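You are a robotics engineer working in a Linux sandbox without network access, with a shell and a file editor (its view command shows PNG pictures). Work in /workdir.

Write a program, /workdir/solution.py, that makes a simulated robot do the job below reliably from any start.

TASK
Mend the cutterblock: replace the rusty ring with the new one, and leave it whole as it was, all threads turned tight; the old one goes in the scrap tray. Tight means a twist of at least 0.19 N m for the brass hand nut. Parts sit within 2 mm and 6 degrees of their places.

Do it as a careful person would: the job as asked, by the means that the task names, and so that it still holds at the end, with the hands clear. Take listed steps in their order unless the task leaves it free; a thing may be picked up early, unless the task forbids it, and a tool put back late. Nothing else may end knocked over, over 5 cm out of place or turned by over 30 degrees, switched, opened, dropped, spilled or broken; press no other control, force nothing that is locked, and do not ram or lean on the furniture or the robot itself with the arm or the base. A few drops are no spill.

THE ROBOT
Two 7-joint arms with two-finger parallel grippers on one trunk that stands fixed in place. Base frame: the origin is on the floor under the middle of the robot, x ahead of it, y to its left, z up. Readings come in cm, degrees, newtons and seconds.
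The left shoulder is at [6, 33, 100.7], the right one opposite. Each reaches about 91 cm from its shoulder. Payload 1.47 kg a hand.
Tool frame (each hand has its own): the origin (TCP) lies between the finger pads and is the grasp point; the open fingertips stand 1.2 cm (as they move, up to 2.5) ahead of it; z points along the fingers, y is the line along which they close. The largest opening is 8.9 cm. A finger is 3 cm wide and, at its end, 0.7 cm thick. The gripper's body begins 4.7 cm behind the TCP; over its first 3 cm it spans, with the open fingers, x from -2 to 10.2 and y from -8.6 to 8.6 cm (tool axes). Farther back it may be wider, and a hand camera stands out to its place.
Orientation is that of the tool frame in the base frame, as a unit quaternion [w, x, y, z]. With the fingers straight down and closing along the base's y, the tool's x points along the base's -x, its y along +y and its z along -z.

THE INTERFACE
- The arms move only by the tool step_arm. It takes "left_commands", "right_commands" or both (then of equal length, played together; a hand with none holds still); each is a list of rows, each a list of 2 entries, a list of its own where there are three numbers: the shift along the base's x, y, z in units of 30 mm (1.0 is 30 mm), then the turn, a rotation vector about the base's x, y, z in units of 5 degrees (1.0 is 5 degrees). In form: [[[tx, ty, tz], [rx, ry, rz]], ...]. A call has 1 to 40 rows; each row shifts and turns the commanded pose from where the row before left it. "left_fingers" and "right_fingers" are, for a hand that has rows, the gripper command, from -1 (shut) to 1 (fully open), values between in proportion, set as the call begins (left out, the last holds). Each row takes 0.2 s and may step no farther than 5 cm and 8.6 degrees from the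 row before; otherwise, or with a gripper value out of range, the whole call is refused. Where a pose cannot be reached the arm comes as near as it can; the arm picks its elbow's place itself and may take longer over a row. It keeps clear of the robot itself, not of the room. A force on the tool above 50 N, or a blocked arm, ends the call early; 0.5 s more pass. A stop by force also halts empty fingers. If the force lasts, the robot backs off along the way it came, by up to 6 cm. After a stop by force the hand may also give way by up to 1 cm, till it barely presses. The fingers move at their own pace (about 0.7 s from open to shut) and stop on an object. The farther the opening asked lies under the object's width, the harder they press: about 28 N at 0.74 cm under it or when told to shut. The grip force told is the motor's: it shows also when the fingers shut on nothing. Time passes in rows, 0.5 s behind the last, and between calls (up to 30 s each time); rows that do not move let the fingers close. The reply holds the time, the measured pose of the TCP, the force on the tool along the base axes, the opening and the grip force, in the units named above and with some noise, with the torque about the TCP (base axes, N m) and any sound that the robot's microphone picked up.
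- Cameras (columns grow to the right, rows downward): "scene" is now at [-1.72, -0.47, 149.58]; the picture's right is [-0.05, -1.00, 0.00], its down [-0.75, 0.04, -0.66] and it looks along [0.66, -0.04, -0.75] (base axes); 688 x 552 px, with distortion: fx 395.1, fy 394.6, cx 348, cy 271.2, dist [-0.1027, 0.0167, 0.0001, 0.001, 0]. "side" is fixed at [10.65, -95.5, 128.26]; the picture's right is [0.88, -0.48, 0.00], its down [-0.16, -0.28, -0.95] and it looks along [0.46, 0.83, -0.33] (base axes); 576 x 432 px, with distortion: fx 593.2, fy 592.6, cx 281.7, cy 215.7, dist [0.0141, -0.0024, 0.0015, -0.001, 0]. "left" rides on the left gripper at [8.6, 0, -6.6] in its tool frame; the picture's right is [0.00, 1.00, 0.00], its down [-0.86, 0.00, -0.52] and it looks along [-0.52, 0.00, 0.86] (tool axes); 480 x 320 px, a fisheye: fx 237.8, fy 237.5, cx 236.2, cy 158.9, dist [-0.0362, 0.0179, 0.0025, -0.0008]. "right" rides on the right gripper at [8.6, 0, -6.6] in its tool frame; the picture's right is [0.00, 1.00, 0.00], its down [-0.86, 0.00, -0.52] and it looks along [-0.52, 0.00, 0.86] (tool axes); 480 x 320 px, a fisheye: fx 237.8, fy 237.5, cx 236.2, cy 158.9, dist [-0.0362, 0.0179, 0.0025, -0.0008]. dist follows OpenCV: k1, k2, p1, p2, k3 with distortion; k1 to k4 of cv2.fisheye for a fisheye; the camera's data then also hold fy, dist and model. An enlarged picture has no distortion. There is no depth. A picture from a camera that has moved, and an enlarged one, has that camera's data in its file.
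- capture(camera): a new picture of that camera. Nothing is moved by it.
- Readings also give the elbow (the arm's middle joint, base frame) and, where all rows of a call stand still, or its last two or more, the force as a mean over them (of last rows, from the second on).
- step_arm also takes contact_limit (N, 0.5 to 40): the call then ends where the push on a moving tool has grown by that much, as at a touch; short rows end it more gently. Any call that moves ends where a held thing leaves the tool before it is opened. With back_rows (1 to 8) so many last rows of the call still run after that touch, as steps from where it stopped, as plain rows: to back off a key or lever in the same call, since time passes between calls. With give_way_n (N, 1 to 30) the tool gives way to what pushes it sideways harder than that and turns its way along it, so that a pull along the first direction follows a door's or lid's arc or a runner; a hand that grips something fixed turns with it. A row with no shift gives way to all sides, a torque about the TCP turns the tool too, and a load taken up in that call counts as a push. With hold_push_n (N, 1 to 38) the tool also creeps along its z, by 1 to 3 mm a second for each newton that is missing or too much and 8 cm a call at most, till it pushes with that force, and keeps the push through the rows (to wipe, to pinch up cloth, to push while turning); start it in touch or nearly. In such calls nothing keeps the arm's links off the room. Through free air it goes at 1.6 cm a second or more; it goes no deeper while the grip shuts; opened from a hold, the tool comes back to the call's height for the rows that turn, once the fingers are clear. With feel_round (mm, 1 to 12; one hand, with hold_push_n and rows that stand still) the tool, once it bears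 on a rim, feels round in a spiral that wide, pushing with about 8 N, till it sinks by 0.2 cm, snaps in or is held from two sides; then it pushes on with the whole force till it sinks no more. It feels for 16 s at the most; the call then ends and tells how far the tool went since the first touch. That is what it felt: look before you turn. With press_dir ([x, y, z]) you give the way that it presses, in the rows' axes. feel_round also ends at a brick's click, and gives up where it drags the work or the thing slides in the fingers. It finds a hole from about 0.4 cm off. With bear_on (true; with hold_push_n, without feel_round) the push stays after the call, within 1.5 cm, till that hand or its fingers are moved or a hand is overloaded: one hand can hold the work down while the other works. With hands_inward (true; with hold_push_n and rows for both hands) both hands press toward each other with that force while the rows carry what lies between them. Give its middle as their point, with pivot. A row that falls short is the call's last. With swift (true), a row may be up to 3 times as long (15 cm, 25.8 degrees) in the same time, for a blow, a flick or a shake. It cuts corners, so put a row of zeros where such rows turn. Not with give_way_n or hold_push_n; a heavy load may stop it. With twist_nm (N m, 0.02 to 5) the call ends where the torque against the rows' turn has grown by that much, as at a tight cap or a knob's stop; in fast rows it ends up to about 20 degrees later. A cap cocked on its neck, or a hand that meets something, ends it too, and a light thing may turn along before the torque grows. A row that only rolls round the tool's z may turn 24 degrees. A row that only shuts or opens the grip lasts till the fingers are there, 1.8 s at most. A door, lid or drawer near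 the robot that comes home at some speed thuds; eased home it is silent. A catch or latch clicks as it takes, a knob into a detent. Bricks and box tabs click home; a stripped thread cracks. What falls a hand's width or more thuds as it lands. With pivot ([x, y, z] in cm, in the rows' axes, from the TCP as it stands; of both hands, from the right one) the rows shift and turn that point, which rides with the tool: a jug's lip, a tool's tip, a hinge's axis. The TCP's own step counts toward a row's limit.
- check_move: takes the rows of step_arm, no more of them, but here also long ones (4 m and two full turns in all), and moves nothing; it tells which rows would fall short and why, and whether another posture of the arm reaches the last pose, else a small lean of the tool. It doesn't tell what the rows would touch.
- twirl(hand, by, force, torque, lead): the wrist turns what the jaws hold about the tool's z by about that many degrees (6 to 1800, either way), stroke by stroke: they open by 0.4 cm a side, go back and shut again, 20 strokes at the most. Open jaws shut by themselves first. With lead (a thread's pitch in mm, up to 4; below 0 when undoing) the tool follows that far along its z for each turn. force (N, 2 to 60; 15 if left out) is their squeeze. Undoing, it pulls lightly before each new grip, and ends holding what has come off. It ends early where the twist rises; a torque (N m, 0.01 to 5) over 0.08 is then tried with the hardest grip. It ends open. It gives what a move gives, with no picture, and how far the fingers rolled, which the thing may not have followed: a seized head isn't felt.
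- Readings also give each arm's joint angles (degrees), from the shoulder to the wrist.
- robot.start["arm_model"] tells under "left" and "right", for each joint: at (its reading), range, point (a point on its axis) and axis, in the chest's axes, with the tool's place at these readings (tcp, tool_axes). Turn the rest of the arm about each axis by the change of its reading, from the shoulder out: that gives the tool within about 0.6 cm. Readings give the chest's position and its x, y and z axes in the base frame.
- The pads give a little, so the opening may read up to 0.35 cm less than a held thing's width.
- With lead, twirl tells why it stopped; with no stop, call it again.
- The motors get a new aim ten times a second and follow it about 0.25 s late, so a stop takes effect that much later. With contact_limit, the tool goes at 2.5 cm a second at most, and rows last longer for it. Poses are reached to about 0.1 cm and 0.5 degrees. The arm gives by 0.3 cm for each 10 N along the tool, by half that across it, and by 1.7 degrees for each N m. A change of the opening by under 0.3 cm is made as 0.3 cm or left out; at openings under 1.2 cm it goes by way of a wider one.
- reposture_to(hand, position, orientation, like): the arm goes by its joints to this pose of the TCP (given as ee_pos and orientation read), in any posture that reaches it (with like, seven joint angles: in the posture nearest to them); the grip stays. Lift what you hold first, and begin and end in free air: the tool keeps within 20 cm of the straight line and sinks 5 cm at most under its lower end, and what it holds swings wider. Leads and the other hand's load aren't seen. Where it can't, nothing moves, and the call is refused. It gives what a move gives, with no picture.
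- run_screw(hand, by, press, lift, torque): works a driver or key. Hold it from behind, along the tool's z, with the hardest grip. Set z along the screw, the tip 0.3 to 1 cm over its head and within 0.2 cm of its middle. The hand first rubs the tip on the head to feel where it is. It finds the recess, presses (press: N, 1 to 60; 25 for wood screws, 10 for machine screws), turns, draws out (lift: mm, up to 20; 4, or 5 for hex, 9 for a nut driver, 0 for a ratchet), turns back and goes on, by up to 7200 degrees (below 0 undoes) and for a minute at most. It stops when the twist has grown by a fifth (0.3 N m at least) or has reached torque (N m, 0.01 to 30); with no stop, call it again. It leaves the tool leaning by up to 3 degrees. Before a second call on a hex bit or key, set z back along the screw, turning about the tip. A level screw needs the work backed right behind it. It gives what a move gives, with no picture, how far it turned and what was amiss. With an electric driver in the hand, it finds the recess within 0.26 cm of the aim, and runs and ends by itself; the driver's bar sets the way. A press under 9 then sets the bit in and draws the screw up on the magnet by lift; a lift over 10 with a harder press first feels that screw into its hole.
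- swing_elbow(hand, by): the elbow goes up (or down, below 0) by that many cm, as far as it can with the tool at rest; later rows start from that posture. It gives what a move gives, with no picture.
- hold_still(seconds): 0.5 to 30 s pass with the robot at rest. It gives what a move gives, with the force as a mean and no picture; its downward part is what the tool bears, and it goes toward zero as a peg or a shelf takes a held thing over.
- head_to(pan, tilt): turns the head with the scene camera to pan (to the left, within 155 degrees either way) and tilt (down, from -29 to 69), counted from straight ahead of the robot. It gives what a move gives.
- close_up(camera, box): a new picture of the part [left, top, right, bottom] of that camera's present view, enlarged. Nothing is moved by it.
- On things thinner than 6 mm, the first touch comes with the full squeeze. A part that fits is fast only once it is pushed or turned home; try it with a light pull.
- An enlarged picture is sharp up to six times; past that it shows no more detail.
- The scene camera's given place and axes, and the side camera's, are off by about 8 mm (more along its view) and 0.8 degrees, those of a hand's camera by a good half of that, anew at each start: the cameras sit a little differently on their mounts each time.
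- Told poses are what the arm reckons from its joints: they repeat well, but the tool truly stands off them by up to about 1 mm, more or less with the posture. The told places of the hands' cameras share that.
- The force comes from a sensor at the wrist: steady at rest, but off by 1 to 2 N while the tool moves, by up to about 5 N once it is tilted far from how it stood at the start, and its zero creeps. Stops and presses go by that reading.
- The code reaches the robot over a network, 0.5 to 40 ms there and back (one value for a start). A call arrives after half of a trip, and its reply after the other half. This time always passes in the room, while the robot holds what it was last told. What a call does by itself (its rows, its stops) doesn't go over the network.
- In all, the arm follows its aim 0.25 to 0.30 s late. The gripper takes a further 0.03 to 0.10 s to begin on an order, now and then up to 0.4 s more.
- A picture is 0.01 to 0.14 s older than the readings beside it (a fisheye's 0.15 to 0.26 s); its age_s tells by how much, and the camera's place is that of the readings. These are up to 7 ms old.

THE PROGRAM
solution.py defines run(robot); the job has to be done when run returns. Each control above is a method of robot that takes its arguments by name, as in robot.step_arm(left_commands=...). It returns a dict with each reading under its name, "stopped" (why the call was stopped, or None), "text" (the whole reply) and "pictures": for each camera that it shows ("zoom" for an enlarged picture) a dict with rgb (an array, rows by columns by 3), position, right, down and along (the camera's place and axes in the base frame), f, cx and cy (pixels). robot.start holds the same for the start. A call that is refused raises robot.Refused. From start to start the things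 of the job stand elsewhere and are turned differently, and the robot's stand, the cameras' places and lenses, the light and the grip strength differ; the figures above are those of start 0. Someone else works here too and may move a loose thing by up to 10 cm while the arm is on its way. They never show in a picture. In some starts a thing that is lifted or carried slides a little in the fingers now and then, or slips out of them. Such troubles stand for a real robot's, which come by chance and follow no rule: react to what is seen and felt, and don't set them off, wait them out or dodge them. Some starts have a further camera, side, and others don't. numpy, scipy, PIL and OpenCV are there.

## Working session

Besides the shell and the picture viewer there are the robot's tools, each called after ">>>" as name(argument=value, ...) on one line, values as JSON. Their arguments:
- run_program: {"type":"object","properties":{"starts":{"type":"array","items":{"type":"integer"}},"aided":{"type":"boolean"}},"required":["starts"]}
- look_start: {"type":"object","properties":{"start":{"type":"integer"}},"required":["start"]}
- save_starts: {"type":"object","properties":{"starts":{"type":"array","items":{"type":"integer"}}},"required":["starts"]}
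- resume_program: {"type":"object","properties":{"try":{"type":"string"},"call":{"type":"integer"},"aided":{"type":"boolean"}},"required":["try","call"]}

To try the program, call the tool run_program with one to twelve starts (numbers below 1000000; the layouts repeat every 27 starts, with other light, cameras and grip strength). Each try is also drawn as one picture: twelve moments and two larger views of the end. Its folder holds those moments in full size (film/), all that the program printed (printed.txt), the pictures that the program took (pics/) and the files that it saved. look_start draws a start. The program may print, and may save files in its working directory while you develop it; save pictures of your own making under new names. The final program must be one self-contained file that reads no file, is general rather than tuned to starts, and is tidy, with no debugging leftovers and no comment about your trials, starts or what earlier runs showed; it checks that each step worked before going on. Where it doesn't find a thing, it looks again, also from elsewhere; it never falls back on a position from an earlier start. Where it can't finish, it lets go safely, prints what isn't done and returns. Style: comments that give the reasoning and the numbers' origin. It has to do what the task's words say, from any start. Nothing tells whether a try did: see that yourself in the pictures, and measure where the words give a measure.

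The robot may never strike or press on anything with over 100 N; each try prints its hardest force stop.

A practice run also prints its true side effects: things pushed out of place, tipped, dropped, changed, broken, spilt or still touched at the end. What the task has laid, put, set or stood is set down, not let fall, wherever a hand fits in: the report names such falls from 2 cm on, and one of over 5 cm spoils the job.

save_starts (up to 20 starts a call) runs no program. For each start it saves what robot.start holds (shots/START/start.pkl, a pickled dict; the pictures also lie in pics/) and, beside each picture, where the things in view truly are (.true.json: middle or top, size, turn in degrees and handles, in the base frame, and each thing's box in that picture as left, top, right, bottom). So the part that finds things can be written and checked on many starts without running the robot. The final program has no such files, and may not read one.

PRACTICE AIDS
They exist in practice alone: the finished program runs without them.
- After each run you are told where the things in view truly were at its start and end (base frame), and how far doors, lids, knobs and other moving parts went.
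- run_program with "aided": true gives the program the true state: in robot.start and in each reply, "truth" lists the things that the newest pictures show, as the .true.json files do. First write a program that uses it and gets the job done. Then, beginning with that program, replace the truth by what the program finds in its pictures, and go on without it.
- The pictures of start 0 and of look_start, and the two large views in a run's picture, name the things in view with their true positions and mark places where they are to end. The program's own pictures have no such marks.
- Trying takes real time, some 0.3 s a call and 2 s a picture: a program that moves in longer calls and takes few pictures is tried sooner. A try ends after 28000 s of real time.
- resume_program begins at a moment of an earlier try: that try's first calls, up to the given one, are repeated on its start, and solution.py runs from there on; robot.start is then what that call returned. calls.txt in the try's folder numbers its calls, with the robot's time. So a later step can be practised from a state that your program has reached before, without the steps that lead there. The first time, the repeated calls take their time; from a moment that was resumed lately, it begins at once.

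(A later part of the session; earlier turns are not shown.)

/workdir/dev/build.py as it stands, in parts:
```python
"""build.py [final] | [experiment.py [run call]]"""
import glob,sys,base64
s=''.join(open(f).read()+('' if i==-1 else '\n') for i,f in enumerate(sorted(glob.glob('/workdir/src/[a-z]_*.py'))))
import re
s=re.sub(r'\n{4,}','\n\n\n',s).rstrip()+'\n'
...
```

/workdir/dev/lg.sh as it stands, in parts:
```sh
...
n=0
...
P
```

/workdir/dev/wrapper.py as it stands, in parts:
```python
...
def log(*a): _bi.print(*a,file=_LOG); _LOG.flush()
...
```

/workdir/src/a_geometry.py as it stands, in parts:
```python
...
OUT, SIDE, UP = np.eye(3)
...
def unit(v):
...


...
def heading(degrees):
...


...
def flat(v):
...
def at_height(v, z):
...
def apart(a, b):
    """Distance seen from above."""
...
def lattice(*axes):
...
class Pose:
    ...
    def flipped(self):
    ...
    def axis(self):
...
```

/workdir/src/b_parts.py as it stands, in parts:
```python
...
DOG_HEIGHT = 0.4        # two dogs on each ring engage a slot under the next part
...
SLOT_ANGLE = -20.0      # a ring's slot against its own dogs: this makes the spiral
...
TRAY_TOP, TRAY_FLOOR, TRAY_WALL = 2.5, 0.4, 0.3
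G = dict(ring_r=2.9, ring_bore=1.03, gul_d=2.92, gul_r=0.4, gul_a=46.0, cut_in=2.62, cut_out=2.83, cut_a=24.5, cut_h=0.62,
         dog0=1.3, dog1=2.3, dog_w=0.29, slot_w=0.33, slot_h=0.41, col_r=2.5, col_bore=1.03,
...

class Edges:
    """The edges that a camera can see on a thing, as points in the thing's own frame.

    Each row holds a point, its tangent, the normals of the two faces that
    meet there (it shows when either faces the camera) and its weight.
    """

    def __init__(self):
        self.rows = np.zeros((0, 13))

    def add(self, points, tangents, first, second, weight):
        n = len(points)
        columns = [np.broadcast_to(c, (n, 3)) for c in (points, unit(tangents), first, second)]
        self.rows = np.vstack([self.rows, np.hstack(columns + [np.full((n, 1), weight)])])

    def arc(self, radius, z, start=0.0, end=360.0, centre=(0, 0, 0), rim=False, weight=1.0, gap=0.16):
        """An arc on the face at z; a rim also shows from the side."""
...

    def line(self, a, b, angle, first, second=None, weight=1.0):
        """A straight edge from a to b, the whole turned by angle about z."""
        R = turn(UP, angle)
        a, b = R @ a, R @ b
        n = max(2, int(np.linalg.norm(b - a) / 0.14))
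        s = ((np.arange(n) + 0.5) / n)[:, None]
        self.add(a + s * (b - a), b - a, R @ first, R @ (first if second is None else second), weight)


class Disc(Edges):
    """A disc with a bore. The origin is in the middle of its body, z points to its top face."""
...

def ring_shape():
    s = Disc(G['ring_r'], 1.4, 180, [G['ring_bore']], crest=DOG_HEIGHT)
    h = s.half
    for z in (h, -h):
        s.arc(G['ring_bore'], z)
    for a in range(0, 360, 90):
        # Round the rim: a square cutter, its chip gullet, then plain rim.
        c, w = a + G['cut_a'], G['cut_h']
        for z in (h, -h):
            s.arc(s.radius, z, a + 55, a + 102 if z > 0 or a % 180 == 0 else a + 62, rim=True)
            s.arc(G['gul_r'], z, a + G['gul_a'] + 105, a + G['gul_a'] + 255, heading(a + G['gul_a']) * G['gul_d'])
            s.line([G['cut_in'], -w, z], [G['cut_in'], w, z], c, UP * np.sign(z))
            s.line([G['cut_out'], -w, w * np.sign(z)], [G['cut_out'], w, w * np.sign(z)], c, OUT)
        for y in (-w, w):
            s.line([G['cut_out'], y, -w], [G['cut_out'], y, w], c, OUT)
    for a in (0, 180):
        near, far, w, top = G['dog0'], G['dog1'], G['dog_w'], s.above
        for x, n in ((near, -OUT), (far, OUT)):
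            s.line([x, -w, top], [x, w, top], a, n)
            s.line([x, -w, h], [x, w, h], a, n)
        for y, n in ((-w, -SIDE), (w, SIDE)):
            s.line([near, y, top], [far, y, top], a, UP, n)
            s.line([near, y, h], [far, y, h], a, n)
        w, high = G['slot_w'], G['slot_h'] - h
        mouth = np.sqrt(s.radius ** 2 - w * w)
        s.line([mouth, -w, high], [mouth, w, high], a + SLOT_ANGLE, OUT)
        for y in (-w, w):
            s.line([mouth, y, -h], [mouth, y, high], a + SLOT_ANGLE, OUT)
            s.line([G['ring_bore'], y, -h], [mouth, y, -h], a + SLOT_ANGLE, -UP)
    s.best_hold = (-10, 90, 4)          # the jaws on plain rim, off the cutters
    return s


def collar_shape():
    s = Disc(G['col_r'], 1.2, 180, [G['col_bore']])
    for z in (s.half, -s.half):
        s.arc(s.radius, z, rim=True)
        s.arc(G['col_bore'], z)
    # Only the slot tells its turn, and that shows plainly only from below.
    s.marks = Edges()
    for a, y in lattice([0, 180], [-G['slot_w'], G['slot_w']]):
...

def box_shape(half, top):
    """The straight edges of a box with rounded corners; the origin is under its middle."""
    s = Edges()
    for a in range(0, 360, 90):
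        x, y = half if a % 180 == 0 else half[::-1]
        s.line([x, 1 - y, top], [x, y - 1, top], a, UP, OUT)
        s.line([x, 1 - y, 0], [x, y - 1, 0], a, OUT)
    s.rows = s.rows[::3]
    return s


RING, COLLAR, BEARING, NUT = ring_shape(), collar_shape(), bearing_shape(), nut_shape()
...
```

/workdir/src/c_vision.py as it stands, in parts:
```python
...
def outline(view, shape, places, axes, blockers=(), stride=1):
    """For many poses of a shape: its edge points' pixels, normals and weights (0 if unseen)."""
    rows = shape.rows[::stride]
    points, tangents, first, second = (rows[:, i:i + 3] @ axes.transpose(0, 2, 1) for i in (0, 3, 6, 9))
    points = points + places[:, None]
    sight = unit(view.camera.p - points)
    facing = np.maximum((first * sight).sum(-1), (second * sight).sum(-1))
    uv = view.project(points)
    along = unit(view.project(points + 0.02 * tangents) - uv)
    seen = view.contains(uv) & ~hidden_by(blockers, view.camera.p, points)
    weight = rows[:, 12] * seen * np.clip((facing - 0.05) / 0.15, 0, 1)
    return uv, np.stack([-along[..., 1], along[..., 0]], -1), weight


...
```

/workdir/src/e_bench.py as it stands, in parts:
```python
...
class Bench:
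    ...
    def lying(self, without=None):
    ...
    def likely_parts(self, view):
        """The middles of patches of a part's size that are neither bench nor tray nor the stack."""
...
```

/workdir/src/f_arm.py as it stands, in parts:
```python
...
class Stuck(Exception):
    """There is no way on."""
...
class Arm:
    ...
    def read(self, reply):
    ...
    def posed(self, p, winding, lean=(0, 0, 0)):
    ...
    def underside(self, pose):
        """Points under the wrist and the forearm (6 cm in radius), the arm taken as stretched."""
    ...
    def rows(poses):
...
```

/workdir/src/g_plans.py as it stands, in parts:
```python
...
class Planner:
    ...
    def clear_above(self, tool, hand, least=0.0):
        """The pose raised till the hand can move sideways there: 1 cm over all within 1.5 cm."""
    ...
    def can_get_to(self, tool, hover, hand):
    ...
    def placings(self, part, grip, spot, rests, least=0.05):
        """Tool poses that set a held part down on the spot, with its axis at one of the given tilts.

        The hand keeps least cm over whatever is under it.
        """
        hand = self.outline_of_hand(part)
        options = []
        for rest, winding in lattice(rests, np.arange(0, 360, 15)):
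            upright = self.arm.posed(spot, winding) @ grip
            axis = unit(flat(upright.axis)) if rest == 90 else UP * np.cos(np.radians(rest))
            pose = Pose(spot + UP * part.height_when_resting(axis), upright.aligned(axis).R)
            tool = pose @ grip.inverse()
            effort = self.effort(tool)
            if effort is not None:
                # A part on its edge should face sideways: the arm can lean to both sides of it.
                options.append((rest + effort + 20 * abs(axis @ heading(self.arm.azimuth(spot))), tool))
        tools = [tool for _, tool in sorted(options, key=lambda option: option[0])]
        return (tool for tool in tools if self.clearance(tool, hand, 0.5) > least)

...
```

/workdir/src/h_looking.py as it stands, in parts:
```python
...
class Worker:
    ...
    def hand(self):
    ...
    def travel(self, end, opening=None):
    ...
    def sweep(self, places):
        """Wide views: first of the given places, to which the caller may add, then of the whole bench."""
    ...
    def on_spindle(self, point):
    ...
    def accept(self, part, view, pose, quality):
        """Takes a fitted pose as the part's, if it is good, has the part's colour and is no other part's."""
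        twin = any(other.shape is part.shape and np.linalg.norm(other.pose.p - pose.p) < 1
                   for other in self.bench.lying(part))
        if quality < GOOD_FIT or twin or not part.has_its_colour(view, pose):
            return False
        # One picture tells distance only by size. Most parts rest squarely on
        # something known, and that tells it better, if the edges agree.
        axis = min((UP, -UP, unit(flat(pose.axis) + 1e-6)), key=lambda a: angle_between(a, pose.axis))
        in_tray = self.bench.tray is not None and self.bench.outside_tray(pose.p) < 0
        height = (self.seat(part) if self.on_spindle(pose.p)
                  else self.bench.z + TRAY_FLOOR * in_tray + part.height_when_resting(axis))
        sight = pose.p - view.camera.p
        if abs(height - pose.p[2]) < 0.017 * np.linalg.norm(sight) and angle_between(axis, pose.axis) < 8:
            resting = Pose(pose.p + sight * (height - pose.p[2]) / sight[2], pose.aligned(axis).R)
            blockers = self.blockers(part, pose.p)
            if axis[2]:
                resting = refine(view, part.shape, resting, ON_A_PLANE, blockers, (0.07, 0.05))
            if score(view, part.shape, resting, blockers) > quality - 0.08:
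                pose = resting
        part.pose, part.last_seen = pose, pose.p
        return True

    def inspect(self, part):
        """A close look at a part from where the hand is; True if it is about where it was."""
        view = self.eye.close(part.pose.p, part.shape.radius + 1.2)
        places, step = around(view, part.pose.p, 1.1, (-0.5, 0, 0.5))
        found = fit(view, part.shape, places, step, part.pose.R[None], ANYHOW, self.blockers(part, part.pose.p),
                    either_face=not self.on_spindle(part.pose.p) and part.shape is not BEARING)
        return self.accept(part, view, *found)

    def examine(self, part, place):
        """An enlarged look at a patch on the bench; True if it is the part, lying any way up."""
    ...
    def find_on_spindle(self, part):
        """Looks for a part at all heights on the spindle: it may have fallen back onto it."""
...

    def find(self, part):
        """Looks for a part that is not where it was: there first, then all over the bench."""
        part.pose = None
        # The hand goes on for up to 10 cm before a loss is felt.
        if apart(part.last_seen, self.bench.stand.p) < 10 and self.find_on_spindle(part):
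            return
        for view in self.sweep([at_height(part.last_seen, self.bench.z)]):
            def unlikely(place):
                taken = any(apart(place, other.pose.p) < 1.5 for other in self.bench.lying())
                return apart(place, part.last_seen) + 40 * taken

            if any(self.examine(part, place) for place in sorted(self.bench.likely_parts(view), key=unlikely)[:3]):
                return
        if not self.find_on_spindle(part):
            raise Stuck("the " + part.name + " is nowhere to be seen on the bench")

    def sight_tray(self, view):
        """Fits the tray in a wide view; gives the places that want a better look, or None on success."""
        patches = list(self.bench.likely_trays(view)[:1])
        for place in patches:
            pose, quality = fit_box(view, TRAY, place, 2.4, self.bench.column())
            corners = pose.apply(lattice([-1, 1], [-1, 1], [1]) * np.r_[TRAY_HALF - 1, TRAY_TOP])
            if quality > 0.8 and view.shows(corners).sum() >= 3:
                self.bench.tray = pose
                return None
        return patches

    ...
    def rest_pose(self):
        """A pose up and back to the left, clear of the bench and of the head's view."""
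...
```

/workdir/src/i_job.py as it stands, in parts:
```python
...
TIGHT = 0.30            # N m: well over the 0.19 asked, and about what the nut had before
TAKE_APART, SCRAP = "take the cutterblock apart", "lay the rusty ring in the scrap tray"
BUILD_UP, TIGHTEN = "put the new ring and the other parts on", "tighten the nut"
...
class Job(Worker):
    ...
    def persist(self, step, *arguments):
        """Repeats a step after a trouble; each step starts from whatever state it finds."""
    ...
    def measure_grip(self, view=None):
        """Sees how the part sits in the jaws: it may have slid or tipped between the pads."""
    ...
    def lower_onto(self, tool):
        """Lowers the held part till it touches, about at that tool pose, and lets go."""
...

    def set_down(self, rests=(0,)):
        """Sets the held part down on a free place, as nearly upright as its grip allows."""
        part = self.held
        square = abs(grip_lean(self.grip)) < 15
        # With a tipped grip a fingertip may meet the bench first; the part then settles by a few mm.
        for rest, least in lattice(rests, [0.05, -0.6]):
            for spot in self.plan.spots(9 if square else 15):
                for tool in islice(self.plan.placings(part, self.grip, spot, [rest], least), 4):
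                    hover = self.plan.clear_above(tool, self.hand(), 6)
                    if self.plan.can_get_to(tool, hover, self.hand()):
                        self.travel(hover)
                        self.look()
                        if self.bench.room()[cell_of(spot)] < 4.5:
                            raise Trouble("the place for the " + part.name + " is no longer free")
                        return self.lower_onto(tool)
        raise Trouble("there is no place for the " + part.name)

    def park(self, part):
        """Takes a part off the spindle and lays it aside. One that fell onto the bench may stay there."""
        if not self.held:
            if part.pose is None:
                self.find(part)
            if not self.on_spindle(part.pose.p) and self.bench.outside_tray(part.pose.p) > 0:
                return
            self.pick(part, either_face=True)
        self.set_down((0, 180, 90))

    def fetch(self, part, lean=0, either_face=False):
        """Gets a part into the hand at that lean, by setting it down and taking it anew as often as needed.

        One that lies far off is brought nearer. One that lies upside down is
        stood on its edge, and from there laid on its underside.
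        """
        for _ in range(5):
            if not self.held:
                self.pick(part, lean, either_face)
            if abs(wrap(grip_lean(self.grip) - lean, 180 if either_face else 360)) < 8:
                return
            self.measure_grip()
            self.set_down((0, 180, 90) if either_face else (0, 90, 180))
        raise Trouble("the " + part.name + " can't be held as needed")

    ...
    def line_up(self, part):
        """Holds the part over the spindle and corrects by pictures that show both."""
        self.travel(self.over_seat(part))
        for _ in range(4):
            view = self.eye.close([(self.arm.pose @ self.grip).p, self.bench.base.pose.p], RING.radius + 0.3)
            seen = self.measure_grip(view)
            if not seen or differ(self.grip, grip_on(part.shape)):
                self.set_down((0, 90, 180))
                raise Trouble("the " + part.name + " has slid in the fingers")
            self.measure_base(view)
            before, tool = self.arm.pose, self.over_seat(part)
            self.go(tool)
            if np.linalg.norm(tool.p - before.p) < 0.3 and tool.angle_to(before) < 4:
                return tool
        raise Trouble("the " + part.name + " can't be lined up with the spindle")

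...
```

View /tmp/a.png

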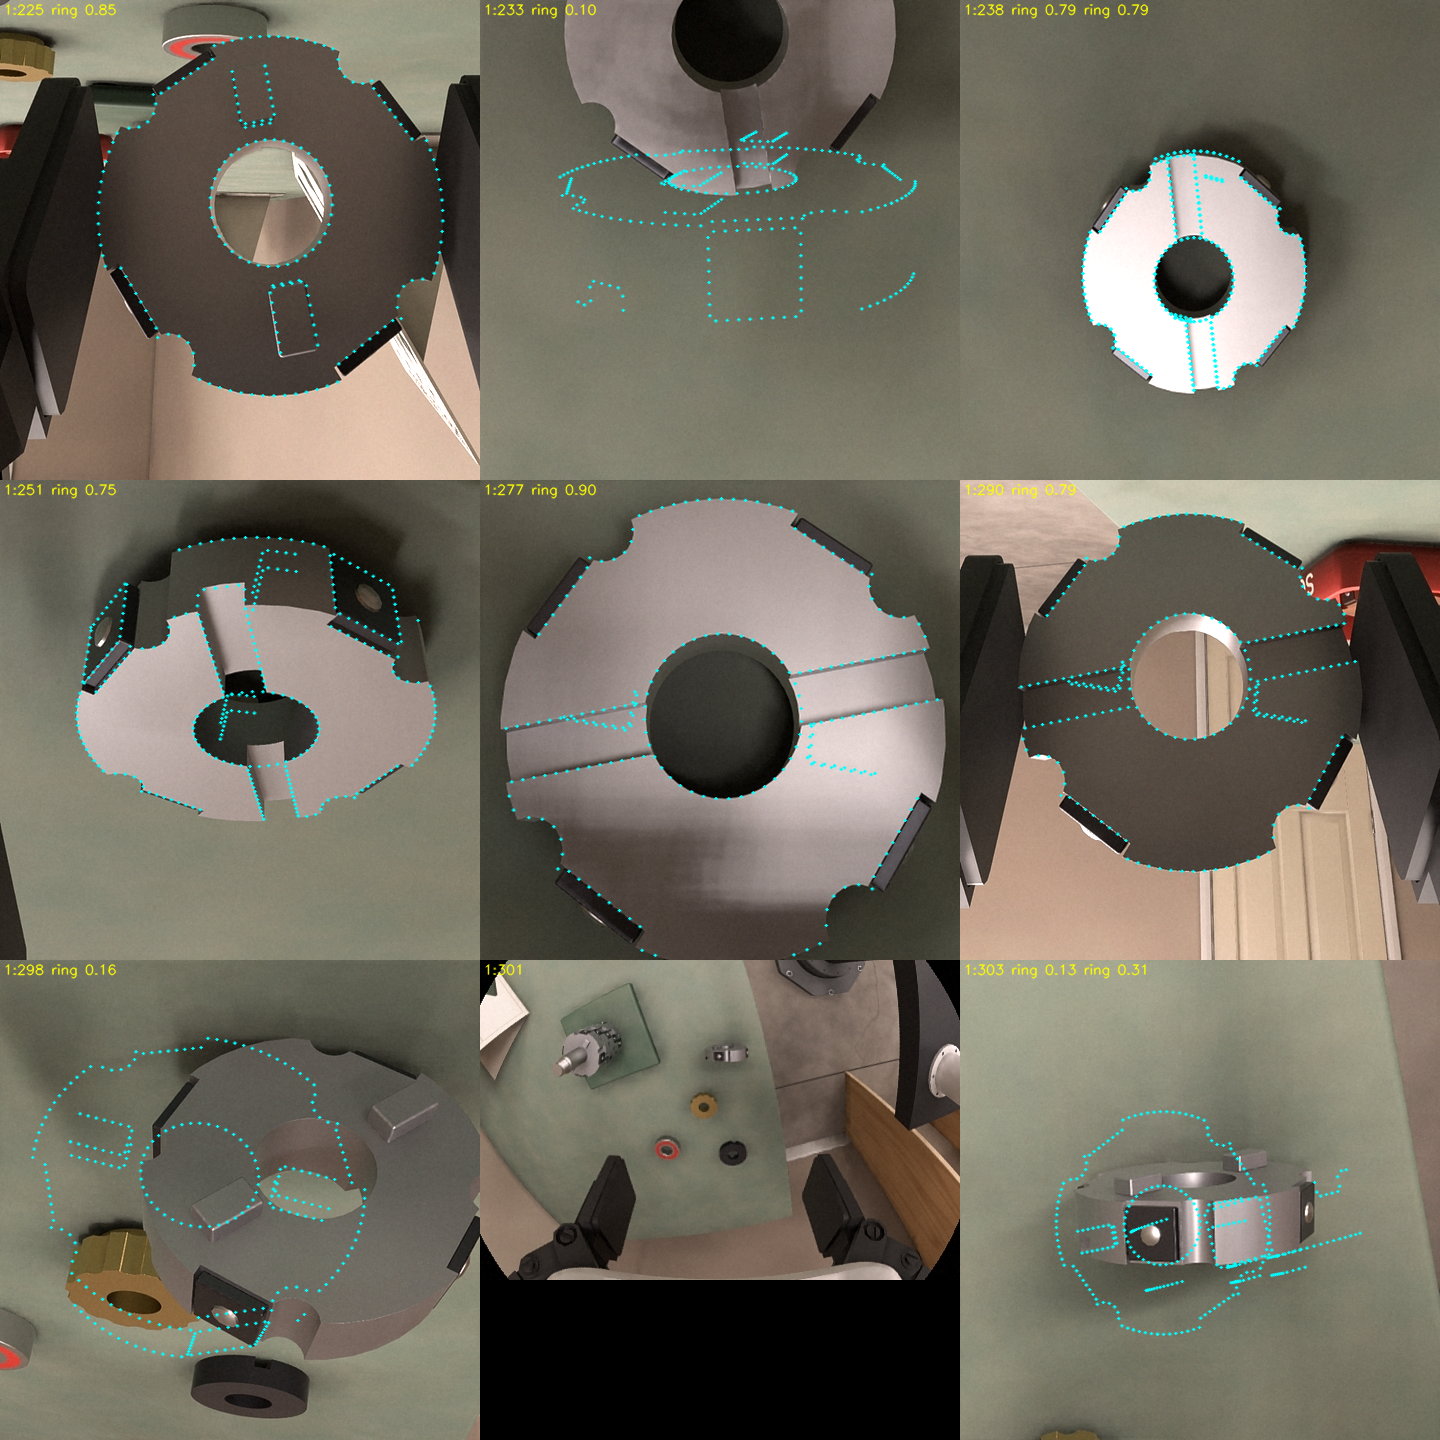

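```bash
cd /workdir && python3 - <<'P'
def sub(f,old,new):
    s=open(f).read(); assert s.count(old)==1,(f,old); open(f,'w').write(s.replace(old,new))
B='src/b_parts.py'
s=open(B).read()
a=s.index('G = dict('); b=s.index('class Edges')
s=s[:a]+'BORE = 1.03             # radius, in the rings and the collar\nSLOT_HALF = 0.33        # half the slot\'s width\n\n\n'+s[b:]
a=s.index('def ring_shape'); b=s.index('def box_shape')
s=s[:a]+'''def ring_shape():
    s = Disc(2.9, 1.4, 180, [BORE], crest=DOG_HEIGHT)
    h = s.half
    for z in (h, -h):
        s.arc(BORE, z)
    for a in range(0, 360, 90):
        # Round the rim: a square cutter, its chip gullet, then plain rim, into which the slot opens.
        cutter, w, back, front = a + 24.5, 0.62, 2.62, 2.83
        for z in (h, -h):
            s.arc(s.radius, z, a + 55, a + 102 if z > 0 or a % 180 == 0 else a + 62, rim=True)
            s.arc(0.4, z, a + 151, a + 301, heading(a + 46) * 2.92)
            s.line([back, -w, z], [back, w, z], cutter, UP * np.sign(z))
            s.line([front, -w, w * np.sign(z)], [front, w, w * np.sign(z)], cutter, OUT)
        for y in (-w, w):
            s.line([front, y, -w], [front, y, w], cutter, OUT)
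    for a in (0, 180):
        near, far, w, top = 1.3, 2.3, 0.29, s.above        # a dog
        for x, n in ((near, -OUT), (far, OUT)):
            for z in (top, h):
                s.line([x, -w, z], [x, w, z], a, n, UP, both=True)
        for y, n in ((-w, -SIDE), (w, SIDE)):
            s.line([near, y, top], [far, y, top], a, UP)
            s.line([near, y, h], [far, y, h], a, n, UP, both=True)
        w, roof = SLOT_HALF, DOG_HEIGHT - h
        mouth = np.sqrt(s.radius ** 2 - w * w)
        s.line([mouth, -w, roof], [mouth, w, roof], a + SLOT_ANGLE, OUT)
        for y in (-w, w):
            s.line([mouth, y, -h], [mouth, y, roof], a + SLOT_ANGLE, OUT)
            s.line([BORE, y, -h], [mouth, y, -h], a + SLOT_ANGLE, -UP)
    s.best_hold = (-10, 90, 4)          # the jaws on plain rim, off the cutters
    return s


def collar_shape():
    s = Disc(2.5, 1.2, 180, [BORE])
    for z in (s.half, -s.half):
        s.arc(s.radius, z, rim=True)
        s.arc(BORE, z)
    # Only the slot tells its turn, and on the black steel that shows plainly only from below.
    s.marks = Edges()
    for a, y in lattice([0, 180], [-SLOT_HALF, SLOT_HALF]):
        s.marks.line([BORE, y, -s.half], [s.radius - 0.05, y, -s.half], a, -UP, weight=2.0)
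    s.rows = np.vstack([s.rows, s.marks.rows])
    return s


def bearing_shape():
    seal = [1.455, 1.99]                # the radii of its red seal
    s = Disc(2.33, 1.4, 0, seal)
    for z in (s.half, -s.half):
        s.arc(s.radius, z, rim=True, weight=0.3)    # rounded and mirror-bright: vague edges
        s.arc(1.07, z, weight=0.3)
        for r in seal:
            s.arc(r, z)
    return s


def nut_shape():
    bore = 0.835
    s = Disc(2.1, 1.2, 30, [bore], foot=0.5)
    s.arc(bore, s.half, weight=2.0)
    s.arc(bore, -s.below, weight=2.0)
    for a in range(0, 360, 30):         # twelve flutes
        for z in (s.half, -s.half):
            s.arc(s.radius, z, a + 8, a + 22, rim=True)
            s.arc(0.435, z, a + 140, a + 220, heading(a) * 2.39)
    return s


'''+s[b:]
open(B,'w').write(s)
sub(B,'''    Each row holds a point, its tangent, the normals of the two faces that
    meet there (it shows when either faces the camera) and its weight.
''','''    Each row holds a point, its tangent, the normals of the two faces that meet there,
    its weight, and whether it shows only when both faces are seen (else one will do).
''')
sub(B,'np.zeros((0, 13))','np.zeros((0, 14))')
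sub(B,'''    def add(self, points, tangents, first, second, weight):''','''    def add(self, points, tangents, first, second, weight, both=False):''')
sub(B,'[np.full((n, 1), weight)]','[np.full((n, 2), (weight, both))]')
sub(B,'second=None, weight=1.0):','second=None, weight=1.0, both=False):')
sub(B,'else second), weight)','else second), weight, both)')
sub('src/c_vision.py','''    facing = np.maximum((first * sight).sum(-1), (second * sight).sum(-1))
''','''    first, second = (first * sight).sum(-1), (second * sight).sum(-1)
    facing = np.where(rows[:, 13] > 0, np.minimum(first, second), np.maximum(first, second))
''')
H='src/h_looking.py'
sub(H,'''        part.pose, part.last_seen = pose, pose.p
''','''        if part.shape is BEARING and pose.axis[2] < 0:      # its faces are alike
            pose = pose.flipped()
        part.pose, part.last_seen = pose, pose.p
''')
sub(H,'''either_face=not self.on_spindle(part.pose.p) and part.shape is not BEARING)''','''either_face=not self.on_spindle(part.pose.p))''')
s=open(H).read()
a=s.index('    def find(self'); b=s.index('    def sight_tray')
s=s[:a]+'''    def look_from_the_sides(self, part, place):
        """Two low looks at right angles: from above, a part on its edge shows no face to know it by."""
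        for winding in (135, 225):
            view_from = self.plan.clear_above(self.arm.posed(at_height(place, self.bench.z + 9), winding), self.hand())
            if self.plan.can_get_to(view_from, view_from, self.hand()):
                self.travel(view_from)
                if self.examine(part, place):
                    return True
        return False

    def find(self, part):
        """Looks for a part that is not where it was: there first, then all over the bench."""
        part.pose = None
        # The hand goes on for up to 10 cm before a loss is felt.
        if apart(part.last_seen, self.bench.stand.p) < 10 and self.find_on_spindle(part):
            return
        tried = []
        for view in self.sweep([at_height(part.last_seen, self.bench.z)]):
            patches = sorted(self.bench.likely_parts(view), key=lambda place: apart(place, part.last_seen))
            odd = [place for place in patches
                   if all(apart(place, other.pose.p) > 1.5 for other in self.bench.lying())]
            # Someone may even have put it where another part was thought to be.
            if any(self.examine(part, place) for place in (odd or patches)[:3]):
                return
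            for place in odd[:2]:
                if all(apart(place, other) > 4 for other in tried):
                    tried.append(place)
                    if self.look_from_the_sides(part, place):
                        return
        if not self.find_on_spindle(part):
            raise Stuck("the " + part.name + " is nowhere to be seen on the bench")

'''+s[b:]
open(H,'w').write(s)
G='src/g_plans.py'
sub(G,'''            axis = unit(flat(upright.axis)) if rest == 90 else UP * np.cos(np.radians(rest))
''','''            axis = unit(flat(upright.axis)) * np.sin(np.radians(rest)) + UP * np.cos(np.radians(rest))
''')
J='src/i_job.py'
sub(J,'''TAKE_APART, SCRAP =''','''# Tilts to set a part down at, the best first. It stands on its edge only within 16 degrees of 90;
# set down beyond that, it tips onto a face.
RIGHT_WAY_UP = (0, 60, 70, 90, 180)
EITHER_WAY_UP = (0, 180, 90)
TAKE_APART, SCRAP =''')
s=open(J).read()
s=s.replace('self.set_down((0, 180, 90) if either_face else (0, 90, 180))','self.set_down(EITHER_WAY_UP if either_face else RIGHT_WAY_UP)')
s=s.replace('self.set_down((0, 180, 90))','self.set_down()').replace('self.set_down((0, 90, 180))','self.set_down(RIGHT_WAY_UP)').replace('def set_down(self, rests=(0,)):','def set_down(self, rests=EITHER_WAY_UP):')
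open(J,'w').write(s)
sub(J,'''                        return self.lower_onto(tool)
''','''                        self.lower_onto(tool)
                        if rest % 180:      # it will have tipped or rolled
                            part.pose = None
                        return
''')
sub(J,'''        One that lies far off is brought nearer. One that lies upside down is
        stood on its edge, and from there laid on its underside.
''','''        One that lies far off is brought nearer. One that lies upside down is taken with the
        hand leaning one way and set down with it leaning the other: that turns it by up to 110 degrees.
''')
P
grep -n "G\[" dev/*.py | head -3; python3 dev/build.py dev/e_flip.py 019_start1 207
```

```text
dev/dims.py:6:            G[k]=G0[k]+e; r=make().rows[:,:3]; G[k]=G0[k]
dev/dims.py:31:    for k,d in zip(keys,x): G[k]+=d
dev/dims.py:32:    print({k:round(G[k],3) for k in keys})
1967 lines
```

>>> resume_program(try="019_start1", call=207, aided=true)

```text
start 1: the program ran to its end; ended at 586 s after 179 calls; force stops 0; side effects: sh collar is still touched; picture: runs/023_start1/film.png
truly, at the start (base frame, cm): ring middle [69.5, 12.0, 77.1], turned -70.0 degrees; ring middle [69.5, 12.0, 78.5], turned -50.0 degrees; ring middle [69.5, 12.0, 79.9], turned -30.0 degrees; ring middle [69.5, 12.0, 81.3], turned -10.0 degrees; ring middle [57.1, 7.3, 74.9], turned 83.0 degrees; ring middle [69.5, 12.0, 84.1], turned 30.0 degrees; top collar middle [69.5, 12.0, 85.2], turned 50.0 degrees; guide bearing middle [69.5, 12.0, 86.5], turned -90.0 degrees; brass hand nut middle [69.5, 12.0, 88.1], turned -90.0 degrees; rusty ring middle [69.5, 12.0, 82.7], turned 10.0 degrees; scrap tray top [59.3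, -9.2, 74.4], turned -118.0 degrees; scrap tray middle [59.3, -9.2, 75.2], turned -118.0 degrees
truly, at the end (base frame, cm): ring middle [69.5, 12.0, 77.1], turned -70.0 degrees; ring middle [69.5, 12.0, 78.5], turned -50.0 degrees; ring middle [69.5, 12.0, 79.9], turned -30.0 degrees; ring middle [69.5, 12.0, 81.3], turned -10.0 degrees; ring middle [69.5, 12.0, 82.7], turned 10.0 degrees; ring middle [69.5, 12.0, 84.1], turned 30.0 degrees; top collar middle [57.4, 40.3, 78.5], turned -172.0 degrees; guide bearing middle [68.1, 33.4, 74.7], turned -74.0 degrees; brass hand nut middle [59.0, 27.0, 74.8], turned 77.0 degrees; rusty ring middle [59.7, -9.0, 75.3], turned -78.0 degrees; scrap tray top [59.3, -9.2, 74.4], turned -118.0 degrees; setting stand middle [69.5, 12.0, 81.2], turned -90.0 degrees; grooved post middle [58.5, -60.5, 82.3], turned -90.0 degrees
[378 577s] Trying again: there is no place for the collar
[379 579s] Trying again: there is no place for the collar
[380 580s] Trying again: there is no place for the collar
[381 581s] Trying again: there is no place for the collar
[382 582s] Trying again: there is no place for the collar
[383 583s] Trying again: there is no place for the collar
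[384 584s] Trying again: there is no place for the collar
[385 585s] Trying again: there is no place for the collar
                                   ~~~~~~~~~~~^^^^^^^^^^^^^^^^^^^^^
  File "solution.py", line 1934, in _p
    s.args=a; open('state_%03d.bin'%_S['n'],'wb').write(_dump(s)); log('== state',_S['n']); return _persist(s,step,*a)
                                                                                                   ~~~~~~~~^^^^^^^^^^^
  File "solution.py", line 1450, in persist
    raise Stuck("the same step failed again and again")
<run_path>.Stuck: the same step failed again and again

calls 386 robot 586 s real 308 s cpu 58 s
```

```bash
cd /workdir && dev/lg.sh 023_start1 207 378 | cut -c1-170 | grep -E "@|^[A-Z]|!!!|----|TOUCH"
```

```text
 @212 inspect ring q 0.95 [54.51 18.38 74.59] yaw 48.5 tilt 0.4 | err [-0.09 -0.02 -0.11] yaw 0.5 tt 0 ring
 @219 measure_grip ring q 0.94 [54.51 18.41 76.55] yaw 48.4 tilt 0.3 | err [-0.09 0.02 -0.15] yaw 0.4 tt 0 ring
SET_DOWN (90,)
 @225 measure_grip ring q 0.88 [65.59 50.51 82.86] yaw -160.5 tilt 90.6 | err [ 0.03 0.01 -0.04] yaw -15.5 tt 90 ring
 #227 338s 16 {cl: 5} [64.94 52.72 77.53] F [0.8 -0.3 -1.3] T [0.1 0.15 -0.08] w 5.8 TOUCH row 11
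PICK ring 140
FIND ring
 @234 examine ring q 0.80 [64.74 54.61 75.02] yaw -88.5 tilt 178.4 | err [ 0.14 0.11 -0.08] yaw -39.5 tt 180 ring
 @234 examine ring q 0.80 [64.74 54.61 75.02] yaw -88.5 tilt 178.4 | err [ 0.14 0.11 -0.08] yaw -39.5 tt 180 ring
 @238 inspect ring q 0.01 [65.61 55.85 75.59] yaw -151.7 tilt 173.3 | err [ 7.59 -4.25 0.5 ] yaw 77.3 tt 180 ring
FIND ring
 @243 examine ring q 0.83 [58.13 60.17 75.04] yaw -89.2 tilt 179.4 | err [ 0.13 0.07 -0.06] yaw -40.2 tt 180 ring
 @247 inspect ring q 0.82 [58.01 60.13 75.06] yaw -89.2 tilt 179.7 | err [ 0.01 0.03 -0.04] yaw -40.2 tt 180 ring
 @254 measure_grip ring q 0.84 [58.02 60.09 77.03] yaw -89.1 tilt 179.6 | err [ 0.02 0.09 -0.07] yaw -40.1 tt 180 ring
SET_DOWN (180,)
 @260 measure_grip ring q 0.82 [68.52 48.5 81.13] yaw -56.0 tilt 179.9 | err [ 0.02 0.1 -0.07] yaw -40.0 tt 180 ring
 #262 391s 16 {cl: 5} [68.15 49.0 76.72] F [0.3 -0.5 -1.6] T [0.09 0.11 0.0] w 5.8 TOUCH row 10
---- recover
PUT_ON ring
FIND ring
 @269 examine ring q 0.81 [68.7 48.6 75.05] yaw -56.1 tilt 179.4 | err [ 0.19 0.2 -6.15] yaw -40.1 tt 180 ring
PICK ring 0 False
 @273 inspect ring q 0.94 [68.48 48.45 74.96] yaw -56.4 tilt 179.6 | err [-0.02 0.05 -6.24] yaw -40.4 tt 180 ring
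 @280 measure_grip ring q 0.89 [68.51 48.44 76.94] yaw -56.8 tilt 179.8 | err [-0.09 -0.06 -0.16] yaw -39.8 tt 180 ring
SET_DOWN (0 60 70 90 180)
 @286 measure_grip ring q 0.82 [55.03 19.16 82.91] yaw -16.5 tilt 90.2 | err [-0.03 -0.03 -0.09] yaw -20.5 tt 90 ring
 #288 429s 16 {cl: 5} [55.6 20.9 77.73] F [0.8 0.0 -2.1] T [0.07 0.1 -0.08] w 5.8 TOUCH row 10
PICK ring 0 False
FIND ring
 @295 examine ring q 0.22 [54.68 19.41 75.24] yaw 162.8 tilt 5.1 | err [ 0.2 0.52 -1.46] yaw -21.2 tt 94 ring
 @295 examine ring q 0.80 [54.67 19.09 76.81] yaw -17.8 tilt 94.3 | err [ 0.11 -0. -0.1 ] yaw -21.8 tt 94 ring
 @299 inspect ring q 0.77 [54.51 19.03 76.81] yaw -17.7 tilt 94.4 | err [-0.05 -0.06 -0.11] yaw -21.7 tt 94 ring
 @306 measure_grip ring q 0.88 [54.4 19.06 78.8 ] yaw -17.4 tilt 92.7 | err [-0.06 0.06 -0.01] yaw -21.4 tt 93 ring
SET_DOWN (0 60 70 90 180)
 @312 measure_grip ring q 0.95 [54.55 7.1 82.84] yaw -23.0 tilt 60.9 | err [-0.04 -0.05 -0.06] yaw -10.0 tt 61 ring
 #314 478s 16 {cl: 5} [54.53 6.88 77.86] F [0.2 0.3 -1.3] T [-0.05 0.07 -0.02] w 5.76 TOUCH row 10
PICK ring 0 False
FIND ring
 @321 examine ring q 0.81 [55.57 8.83 74.63] yaw 160.3 tilt 0.1 | err [-0.03 -0.07 -0.07] yaw 0.3 tt 0 ring
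 @325 inspect ring q 0.77 [55.54 8.83 74.67] yaw 160.1 tilt 0.0 | err [-0.06 -0.07 -0.03] yaw 0.1 tt 0 ring
LINE_UP ring
 @333 measure_grip ring q 0.77 [69.47 12.13 90.15] yaw -130.1 tilt 0.3 | err [-0.03 0.03 -0.05] yaw -0.1 tt 0 ring
 @333 measure_base ring q 0.73 [69.56 11.98 82.47] yaw 30.2 tilt 0.0 | err [ 0.06 -0.02 -0.03] yaw 0.2 tt 0 ring
 @341 inspect ring q 0.75 [69.49 11.96 83.87] yaw -129.6 tilt 0.1 | err [-0.01 -0.04 -0.03] yaw 0.4 tt 0 ring
---- upset collar True
PICK collar 50
 @345 inspect collar q 0.93 [57.08 37.95 74.62] yaw 71.1 tilt 1.3 | err [-0.02 -0.05 0.02] yaw 0.1 tt 0 top collar
 @352 measure_grip collar q 0.88 [57.08 37.98 76.69] yaw 71.5 tilt 0.7 | err [-0.02 -0.02 0.09] yaw 0.5 tt 0 top collar
SET_DOWN (90,)
 @358 measure_grip collar q 0.91 [57.52 40.05 82.4 ] yaw -172.2 tilt 90.2 | err [0.02 0.05 0. ] yaw 0.8 tt 90 top collar
 #360 549s 16 {cl: 5} [57.3 42.2 77.19] F [0.8 0.2 0.2] T [-0.01 0.11 -0.1] w 4.88 TOUCH row 9
PICK collar 140
FIND collar
 @367 examine collar q 0.18 [57.64 40.25 75.95] yaw 0.1 tilt 5.3 | err [ 0.14 -0.05 -0.55] yaw -7.9 tt 95 top collar
 @367 examine collar q 0.85 [57.59 40.33 76.31] yaw 6.9 tilt 95.2 | err [ 0.09 0.03 -0.19] yaw -1.1 tt 95 top collar
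 @371 inspect collar q 0.87 [57.46 40.24 76.38] yaw 6.8 tilt 95.3 | err [-0.04 -0.06 -0.12] yaw -1.2 tt 95 top collar
 @378 measure_grip collar q 0.88 [57.41 40.25 78.44] yaw 7.0 tilt 95.1 | err [ 0.01 -0.05 -0.06] yaw -1.0 tt 95 top collar
SET_DOWN (180,)
!!!! Trying again: there is no place for the collar
BACK_OFF
```

```bash
cd /workdir && cat > dev/e_flip.py <<'P'
def upset(job,part,flip):
    log('---- upset',part.name,flip)
    job.persist(job.pick,part,50); job.measure_grip(); job.persist(job.set_down,(90,))
    if flip:
        job.persist(job.pick,part,140); job.measure_grip(); job.persist(job.set_down,(180,120,110))
    part.pose=None; log('---- recover')
def experiment(job):
    L={p.name:p for p in job.bench.parts}
    upset(job,L['collar'],True); job.persist(job.put_on,L['collar'])
    upset(job,L['bearing'],False); job.persist(job.put_on,L['bearing'])
    upset(job,L['nut'],True); job.persist(job.start_thread,L['nut']); job.persist(job.tighten,L['nut']); job.travel(job.rest_pose())
P
ls runs/023_start1 | grep state | tr '\n' ' '; python3 dev/build.py dev/e_flip.py 023_start1 341
```

```text
state_208.bin state_219.bin state_229.bin state_254.bin state_264.bin state_341.bin state_352.bin state_362.bin state_378.bin 1966 lines
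```

>>> resume_program(try="023_start1", call=341, aided=true)

```text
start 1: the program ran to its end; ended at 1129 s after 383 calls; force stops 0; side effects: none; picture: runs/024_start1/film.png
truly, at the start (base frame, cm): ring middle [69.5, 12.0, 77.1], turned -70.0 degrees; ring middle [69.5, 12.0, 78.5], turned -50.0 degrees; ring middle [69.5, 12.0, 79.9], turned -30.0 degrees; ring middle [69.5, 12.0, 81.3], turned -10.0 degrees; ring middle [57.1, 7.3, 74.9], turned 83.0 degrees; ring middle [69.5, 12.0, 84.1], turned 30.0 degrees; top collar middle [69.5, 12.0, 85.2], turned 50.0 degrees; guide bearing middle [69.5, 12.0, 86.5], turned -90.0 degrees; brass hand nut middle [69.5, 12.0, 88.1], turned -90.0 degrees; rusty ring middle [69.5, 12.0, 82.7], turned 10.0 degrees; scrap tray top [59.3, -9.2, 74.4], turned -118.0 degrees; scrap tray middle [59.3, -9.2, 75.2], turned -118.0 degrees
truly, at the end (base frame, cm): ring middle [69.5, 12.0, 77.1], turned -69.0 degrees; ring middle [69.5, 12.0, 78.5], turned -49.0 degrees; ring middle [69.5, 12.0, 79.9], turned -28.0 degrees; ring middle [69.5, 12.0, 81.3], turned -8.0 degrees; ring middle [69.5, 12.0, 82.7], turned 12.0 degrees; ring middle [69.5, 12.0, 84.1], turned 31.0 degrees; top collar middle [69.5, 12.0, 85.2], turned -130.0 degrees; guide bearing middle [69.5, 12.0, 86.5], turned -22.0 degrees; brass hand nut middle [69.5, 12.0, 88.2], turned -160.0 degrees; rusty ring middle [59.7, -9.0, 75.3], turned -78.0 degrees; scrap tray top [59.3, -9.2, 74.4], turned -118.0 degrees; grooved post middle [58.5, -60.5, 82.3], turned -90.0 degrees; setting stand middle [69.5, 12.0, 81.2], turned -90.0 degrees
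calls 724 robot 1129 s real 927 s cpu 103 s
```

```bash
cd /workdir && dev/lg.sh 024_start1 341 700 | cut -c1-150 | grep -E "@|^(PUT|SET|START|TIGH|FIND)|!!!|----" | grep -v -E "q 0\.[0-3]" | head -90
```

```text
 @346 inspect collar q 0.94 [57.08 37.96 74.65] yaw 71.2 tilt 1.4 | err [-0.02 -0.04 0.05] yaw 0.2 tt 0 top collar
 @353 measure_grip collar q 0.88 [57.07 37.98 76.64] yaw 70.5 tilt 0.6 | err [-0.03 -0.02 0.04] yaw -0.5 tt 0 top collar
SET_DOWN (90,)
 @359 measure_grip collar q 0.89 [57.48 40.01 82.35] yaw -171.9 tilt 90.1 | err [-0.02 0.01 -0.05] yaw 0.1 tt 90 top collar
FIND collar
 @368 examine collar q 0.91 [57.59 40.14 76.22] yaw 7.9 tilt 89.8 | err [ 0.09 0.04 -0.28] yaw -0.1 tt 90 top collar
 @372 inspect collar q 0.89 [57.47 40.05 76.35] yaw 7.8 tilt 90.0 | err [-0.03 -0.05 -0.15] yaw -0.2 tt 90 top collar
 @379 measure_grip collar q 0.90 [57.43 40.06 78.41] yaw 8.2 tilt 90.0 | err [-0.07 -0.04 -0.09] yaw 0.2 tt 90 top collar
SET_DOWN (180 120 110)
 @385 measure_grip collar q 0.90 [71.05 49.55 82.44] yaw 4.0 tilt 119.9 | err [ 0.05 -0.05 -0.06] yaw -5.0 tt 120 top collar
---- recover
PUT_ON collar
FIND collar
 @394 examine collar q 0.73 [70.75 51.39 74.49] yaw -176.8 tilt 179.3 | err [ 0.15 0.09 -0.11] yaw 0.2 tt 180 top collar
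 @394 examine collar q 0.73 [70.75 51.39 74.49] yaw -176.8 tilt 179.3 | err [ 0.15 0.09 -0.11] yaw 0.2 tt 180 top collar
 @398 inspect collar q 0.87 [70.54 51.24 74.48] yaw -177.1 tilt 179.6 | err [-0.06 -0.06 -0.12] yaw -0.1 tt 180 top collar
 @405 measure_grip collar q 0.87 [70.44 51.32 76.49] yaw -176.6 tilt 179.7 | err [-0.06 -0.08 -0.11] yaw -0.6 tt 180 top collar
SET_DOWN (0 60 70 90 180)
 @411 measure_grip collar q 0.74 [59.15 44.11 82.53] yaw -167.8 tilt 89.6 | err [ 0.05 0.01 -0.07] yaw 0.2 tt 90 top collar
FIND collar
 @422 examine collar q 0.49 [79.49 63.08 78.63] yaw 0.3 tilt 71.5 | err [20.29 19.18 2.13] yaw -16.7 tt 95 top collar
 @426 examine collar q 0.91 [59.17 43.83 76.45] yaw 12.9 tilt 95.1 | err [-0.03 -0.07 -0.05] yaw -4.1 tt 95 top collar
 @430 inspect collar q 0.95 [59.21 43.87 76.4 ] yaw 12.9 tilt 95.1 | err [ 0.01 -0.03 -0.1 ] yaw -4.1 tt 95 top collar
 @437 measure_grip collar q 0.84 [59.16 43.9 78.45] yaw 13.0 tilt 94.9 | err [-0.04 0. -0.05] yaw -4.0 tt 95 top collar
SET_DOWN (0 60 70 90 180)
 @443 measure_grip collar q 0.87 [54.46 18.96 82.49] yaw -21.5 tilt 59.9 | err [-0.04 -0.04 -0.01] yaw 21.5 tt 60 top collar
FIND collar
 @452 examine collar q 0.92 [54.98 20.21 74.5 ] yaw 0.0 tilt 0.2 | err [-0.02 -0.09 -0.1 ] yaw 62.0 tt 0 top collar
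 @456 inspect collar q 0.93 [54.96 20.23 74.54] yaw 0.6 tilt 0.1 | err [-0.04 -0.07 -0.06] yaw 62.6 tt 0 top collar
 @464 measure_grip collar q 0.87 [69.47 12.01 90.05] yaw 50.8 tilt 0.3 | err [-0.03 0.01 -0.05] yaw 63.8 tt 0 top collar
 @464 measure_base ring q 0.79 [69.51 11.95 83.87] yaw -129.6 tilt 0.0 | err [ 0.01 -0.05 -0.03] yaw 0.4 tt 0 ring
 @476 inspect collar q 0.86 [69.49 11.93 85.17] yaw 114.1 tilt 0.3 | err [-0.01 -0.07 -0.03] yaw 64.1 tt 0 top collar
---- upset bearing False
 @480 inspect bearing q 0.99 [67.98 33.34 74.64] yaw 15.6 tilt 179.2 | err [-0.12 -0.06 -0.06] yaw -0.0 tt 0 guide bearing
 @487 measure_grip bearing q 0.98 [67.9 33.38 76.62] yaw 14.5 tilt 0.4 | err [-0.1 -0.02 -0.08] yaw 0.0 tt 0 guide bearing
SET_DOWN (90,)
 @493 measure_grip bearing q 0.95 [74.03 35.68 82.36] yaw -6.7 tilt 91.7 | err [ 0.03 -0.02 -0.04] yaw -0.0 tt 91 guide bearing
---- recover
PUT_ON bearing
FIND bearing
 @502 examine bearing q 0.93 [74.29 35.59 76.22] yaw 2.9 tilt 89.8 | err [ 0.19 -0.01 -0.18] yaw 0.0 tt 90 guide bearing
 @506 inspect bearing q 0.97 [74.15 35.58 76.34] yaw 3.0 tilt 90.0 | err [ 0.05 -0.02 -0.06] yaw 0.0 tt 90 guide bearing
 @513 measure_grip bearing q 0.96 [74.08 35.53 78.33] yaw 3.3 tilt 90.7 | err [-0.02 0.03 0.03] yaw 0.0 tt 90 guide bearing
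SET_DOWN (0 60 70 90 180)
 @519 measure_grip bearing q 0.95 [61.97 45.68 82.23] yaw 12.2 tilt 60.1 | err [-0.03 -0.02 0.03] yaw -0.0 tt 59 guide bearing
FIND bearing
 @528 examine bearing q 0.99 [62.47 43.8 74.61] yaw -0.1 tilt 0.6 | err [ 0.17 0.1 -0.09] yaw -0.0 tt 0 guide bearing
 @532 inspect bearing q 0.96 [62.37 43.72 74.68] yaw 0.1 tilt 0.3 | err [ 0.07 0.02 -0.02] yaw -0.0 tt 0 guide bearing
 @540 measure_grip bearing q 0.94 [69.32 11.99 90.1 ] yaw -29.2 tilt 0.3 | err [ 0.02 -0.01 0. ] yaw 0.0 tt 0 guide bearing
 @540 measure_base collar q 0.82 [69.52 11.96 85.17] yaw 114.4 tilt 0.0 | err [ 0.02 -0.04 -0.03] yaw 64.4 tt 0 top collar
 @548 inspect bearing q 0.97 [69.47 11.95 86.47] yaw -28.6 tilt 0.2 | err [-0.03 -0.05 -0.03] yaw 0.0 tt 0 guide bearing
---- upset nut True
 @552 inspect nut q 1.00 [58.92 26.92 75.03] yaw 166.5 tilt 0.7 | err [-0.08 -0.09 -0.02] yaw -0.5 tt 0 brass hand nut
 @559 measure_grip nut q 0.99 [58.85 27.03 76.96] yaw 167.3 tilt 0.1 | err [-0.15 -0.07 -0.09] yaw 0.3 tt 0 brass hand nut
SET_DOWN (90,)
 @565 measure_grip nut q 0.96 [59.06 30.17 82.14] yaw 176.5 tilt 90.5 | err [-0.05 0.02 0.04] yaw -0.5 tt 90 brass hand nut
FIND nut
 @576 examine nut q 0.42 [71.56 20.93 78.44] yaw -3.3 tilt 121.8 | err [12.56 -9.28 2.47] yaw -0.3 tt 90 brass hand nut
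 @580 examine nut q 0.80 [59.02 30.21 76.08] yaw -3.3 tilt 90.2 | err [ 0.01 -0.04 -0.02] yaw -0.3 tt 90 brass hand nut
 @584 inspect nut q 0.92 [59. 30.19 76.09] yaw -3.4 tilt 90.1 | err [-0.02 -0.06 -0.01] yaw -0.4 tt 90 brass hand nut
 @591 measure_grip nut q 0.94 [59. 30.19 78.04] yaw -3.3 tilt 90.0 | err [-0.01 -0.06 -0.06] yaw -0.3 tt 90 brass hand nut
SET_DOWN (180 120 110)
 @597 measure_grip nut q 0.95 [74.45 34.03 82.13] yaw -3.2 tilt 120.0 | err [0.06 0.02 0.05] yaw -6.2 tt 120 brass hand nut
---- recover
START_THREAD nut
FIND nut
 @606 examine nut q 0.99 [74.51 36.14 74.62] yaw -1.8 tilt 179.7 | err [0.1 0.04 0.07] yaw 0.2 tt 180 brass hand nut
 @610 inspect nut q 0.99 [74.3 35.99 74.53] yaw -2.1 tilt 179.6 | err [-0.1 -0.11 -0.02] yaw -0.1 tt 180 brass hand nut
 @617 measure_grip nut q 0.99 [74.26 36.12 76.55] yaw -2.0 tilt 179.6 | err [-0.04 -0.08 -0.1 ] yaw -0.0 tt 180 brass hand nut
SET_DOWN (0 60 70 90 180)
 @623 measure_grip nut q 0.97 [60.06 31.54 82.09] yaw -0.7 tilt 90.5 | err [-0.03 -0.01 -0. ] yaw 2.3 tt 90 brass hand nut
FIND nut
 @632 examine nut q 0.80 [59.98 31.69 76.16] yaw -1.2 tilt 89.8 | err [0.08 0.04 0.06] yaw -0.2 tt 90 brass hand nut
 @636 inspect nut q 0.90 [59.86 31.62 76.07] yaw -1.3 tilt 89.7 | err [-0.03 -0.03 -0.03] yaw -0.3 tt 90 brass hand nut
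 @643 measure_grip nut q 0.97 [59.79 31.65 78.06] yaw -0.9 tilt 89.6 | err [-0.01 0. -0.04] yaw -0.9 tt 90 brass hand nut
SET_DOWN (0 60 70 90 180)
 @649 measure_grip nut q 0.98 [66.49 46.55 82.1 ] yaw 27.2 tilt 59.6 | err [ 0.04 0.06 -0.02] yaw -8.8 tt 60 brass hand nut
FIND nut
 @658 examine nut q 0.98 [66.15 48.22 75.1 ] yaw 12.9 tilt 0.2 | err [0.05 0.02 0.05] yaw -0.1 tt 0 brass hand nut
 @662 inspect nut q 0.98 [66.11 48.18 75.09] yaw 12.8 tilt 0.2 | err [ 0.01 -0.02 0.04] yaw -0.2 tt 0 brass hand nut
 @670 measure_grip nut q 0.94 [69.53 11.97 90.55] yaw -148.4 tilt 0.3 | err [ 0.03 -0.03 -0. ] yaw -0.4 tt 0 brass hand nut
 @670 measure_base bearing q 0.97 [69.48 11.95 86.47] yaw -28.6 tilt 0.0 | err [-0.02 -0.05 -0.03] yaw -0.0 tt 0 guide bearing
TIGHTEN nut
 @678 inspect nut q 0.96 [69.47 11.97 89.28] yaw 21.8 tilt 0.2 | err [-0.03 -0.03 -0.07] yaw -0.2 tt 0 brass hand nut
 @685 inspect nut q 0.97 [69.49 11.97 89.12] yaw 102.3 tilt 0.1 | err [-0.01 -0.03 -0.03] yaw 0.3 tt 0 brass hand nut
 @692 inspect nut q 0.98 [69.5 11.98 88.96] yaw -178.3 tilt 0.2 | err [-0. -0.02 0.01] yaw -0.3 tt 0 brass hand nut
 @699 inspect nut q 0.96 [69.49 11.99 88.81] yaw -98.0 tilt 0.2 | err [-0.01 -0.01 -0.04] yaw -0.0 tt 0 brass hand nut
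```

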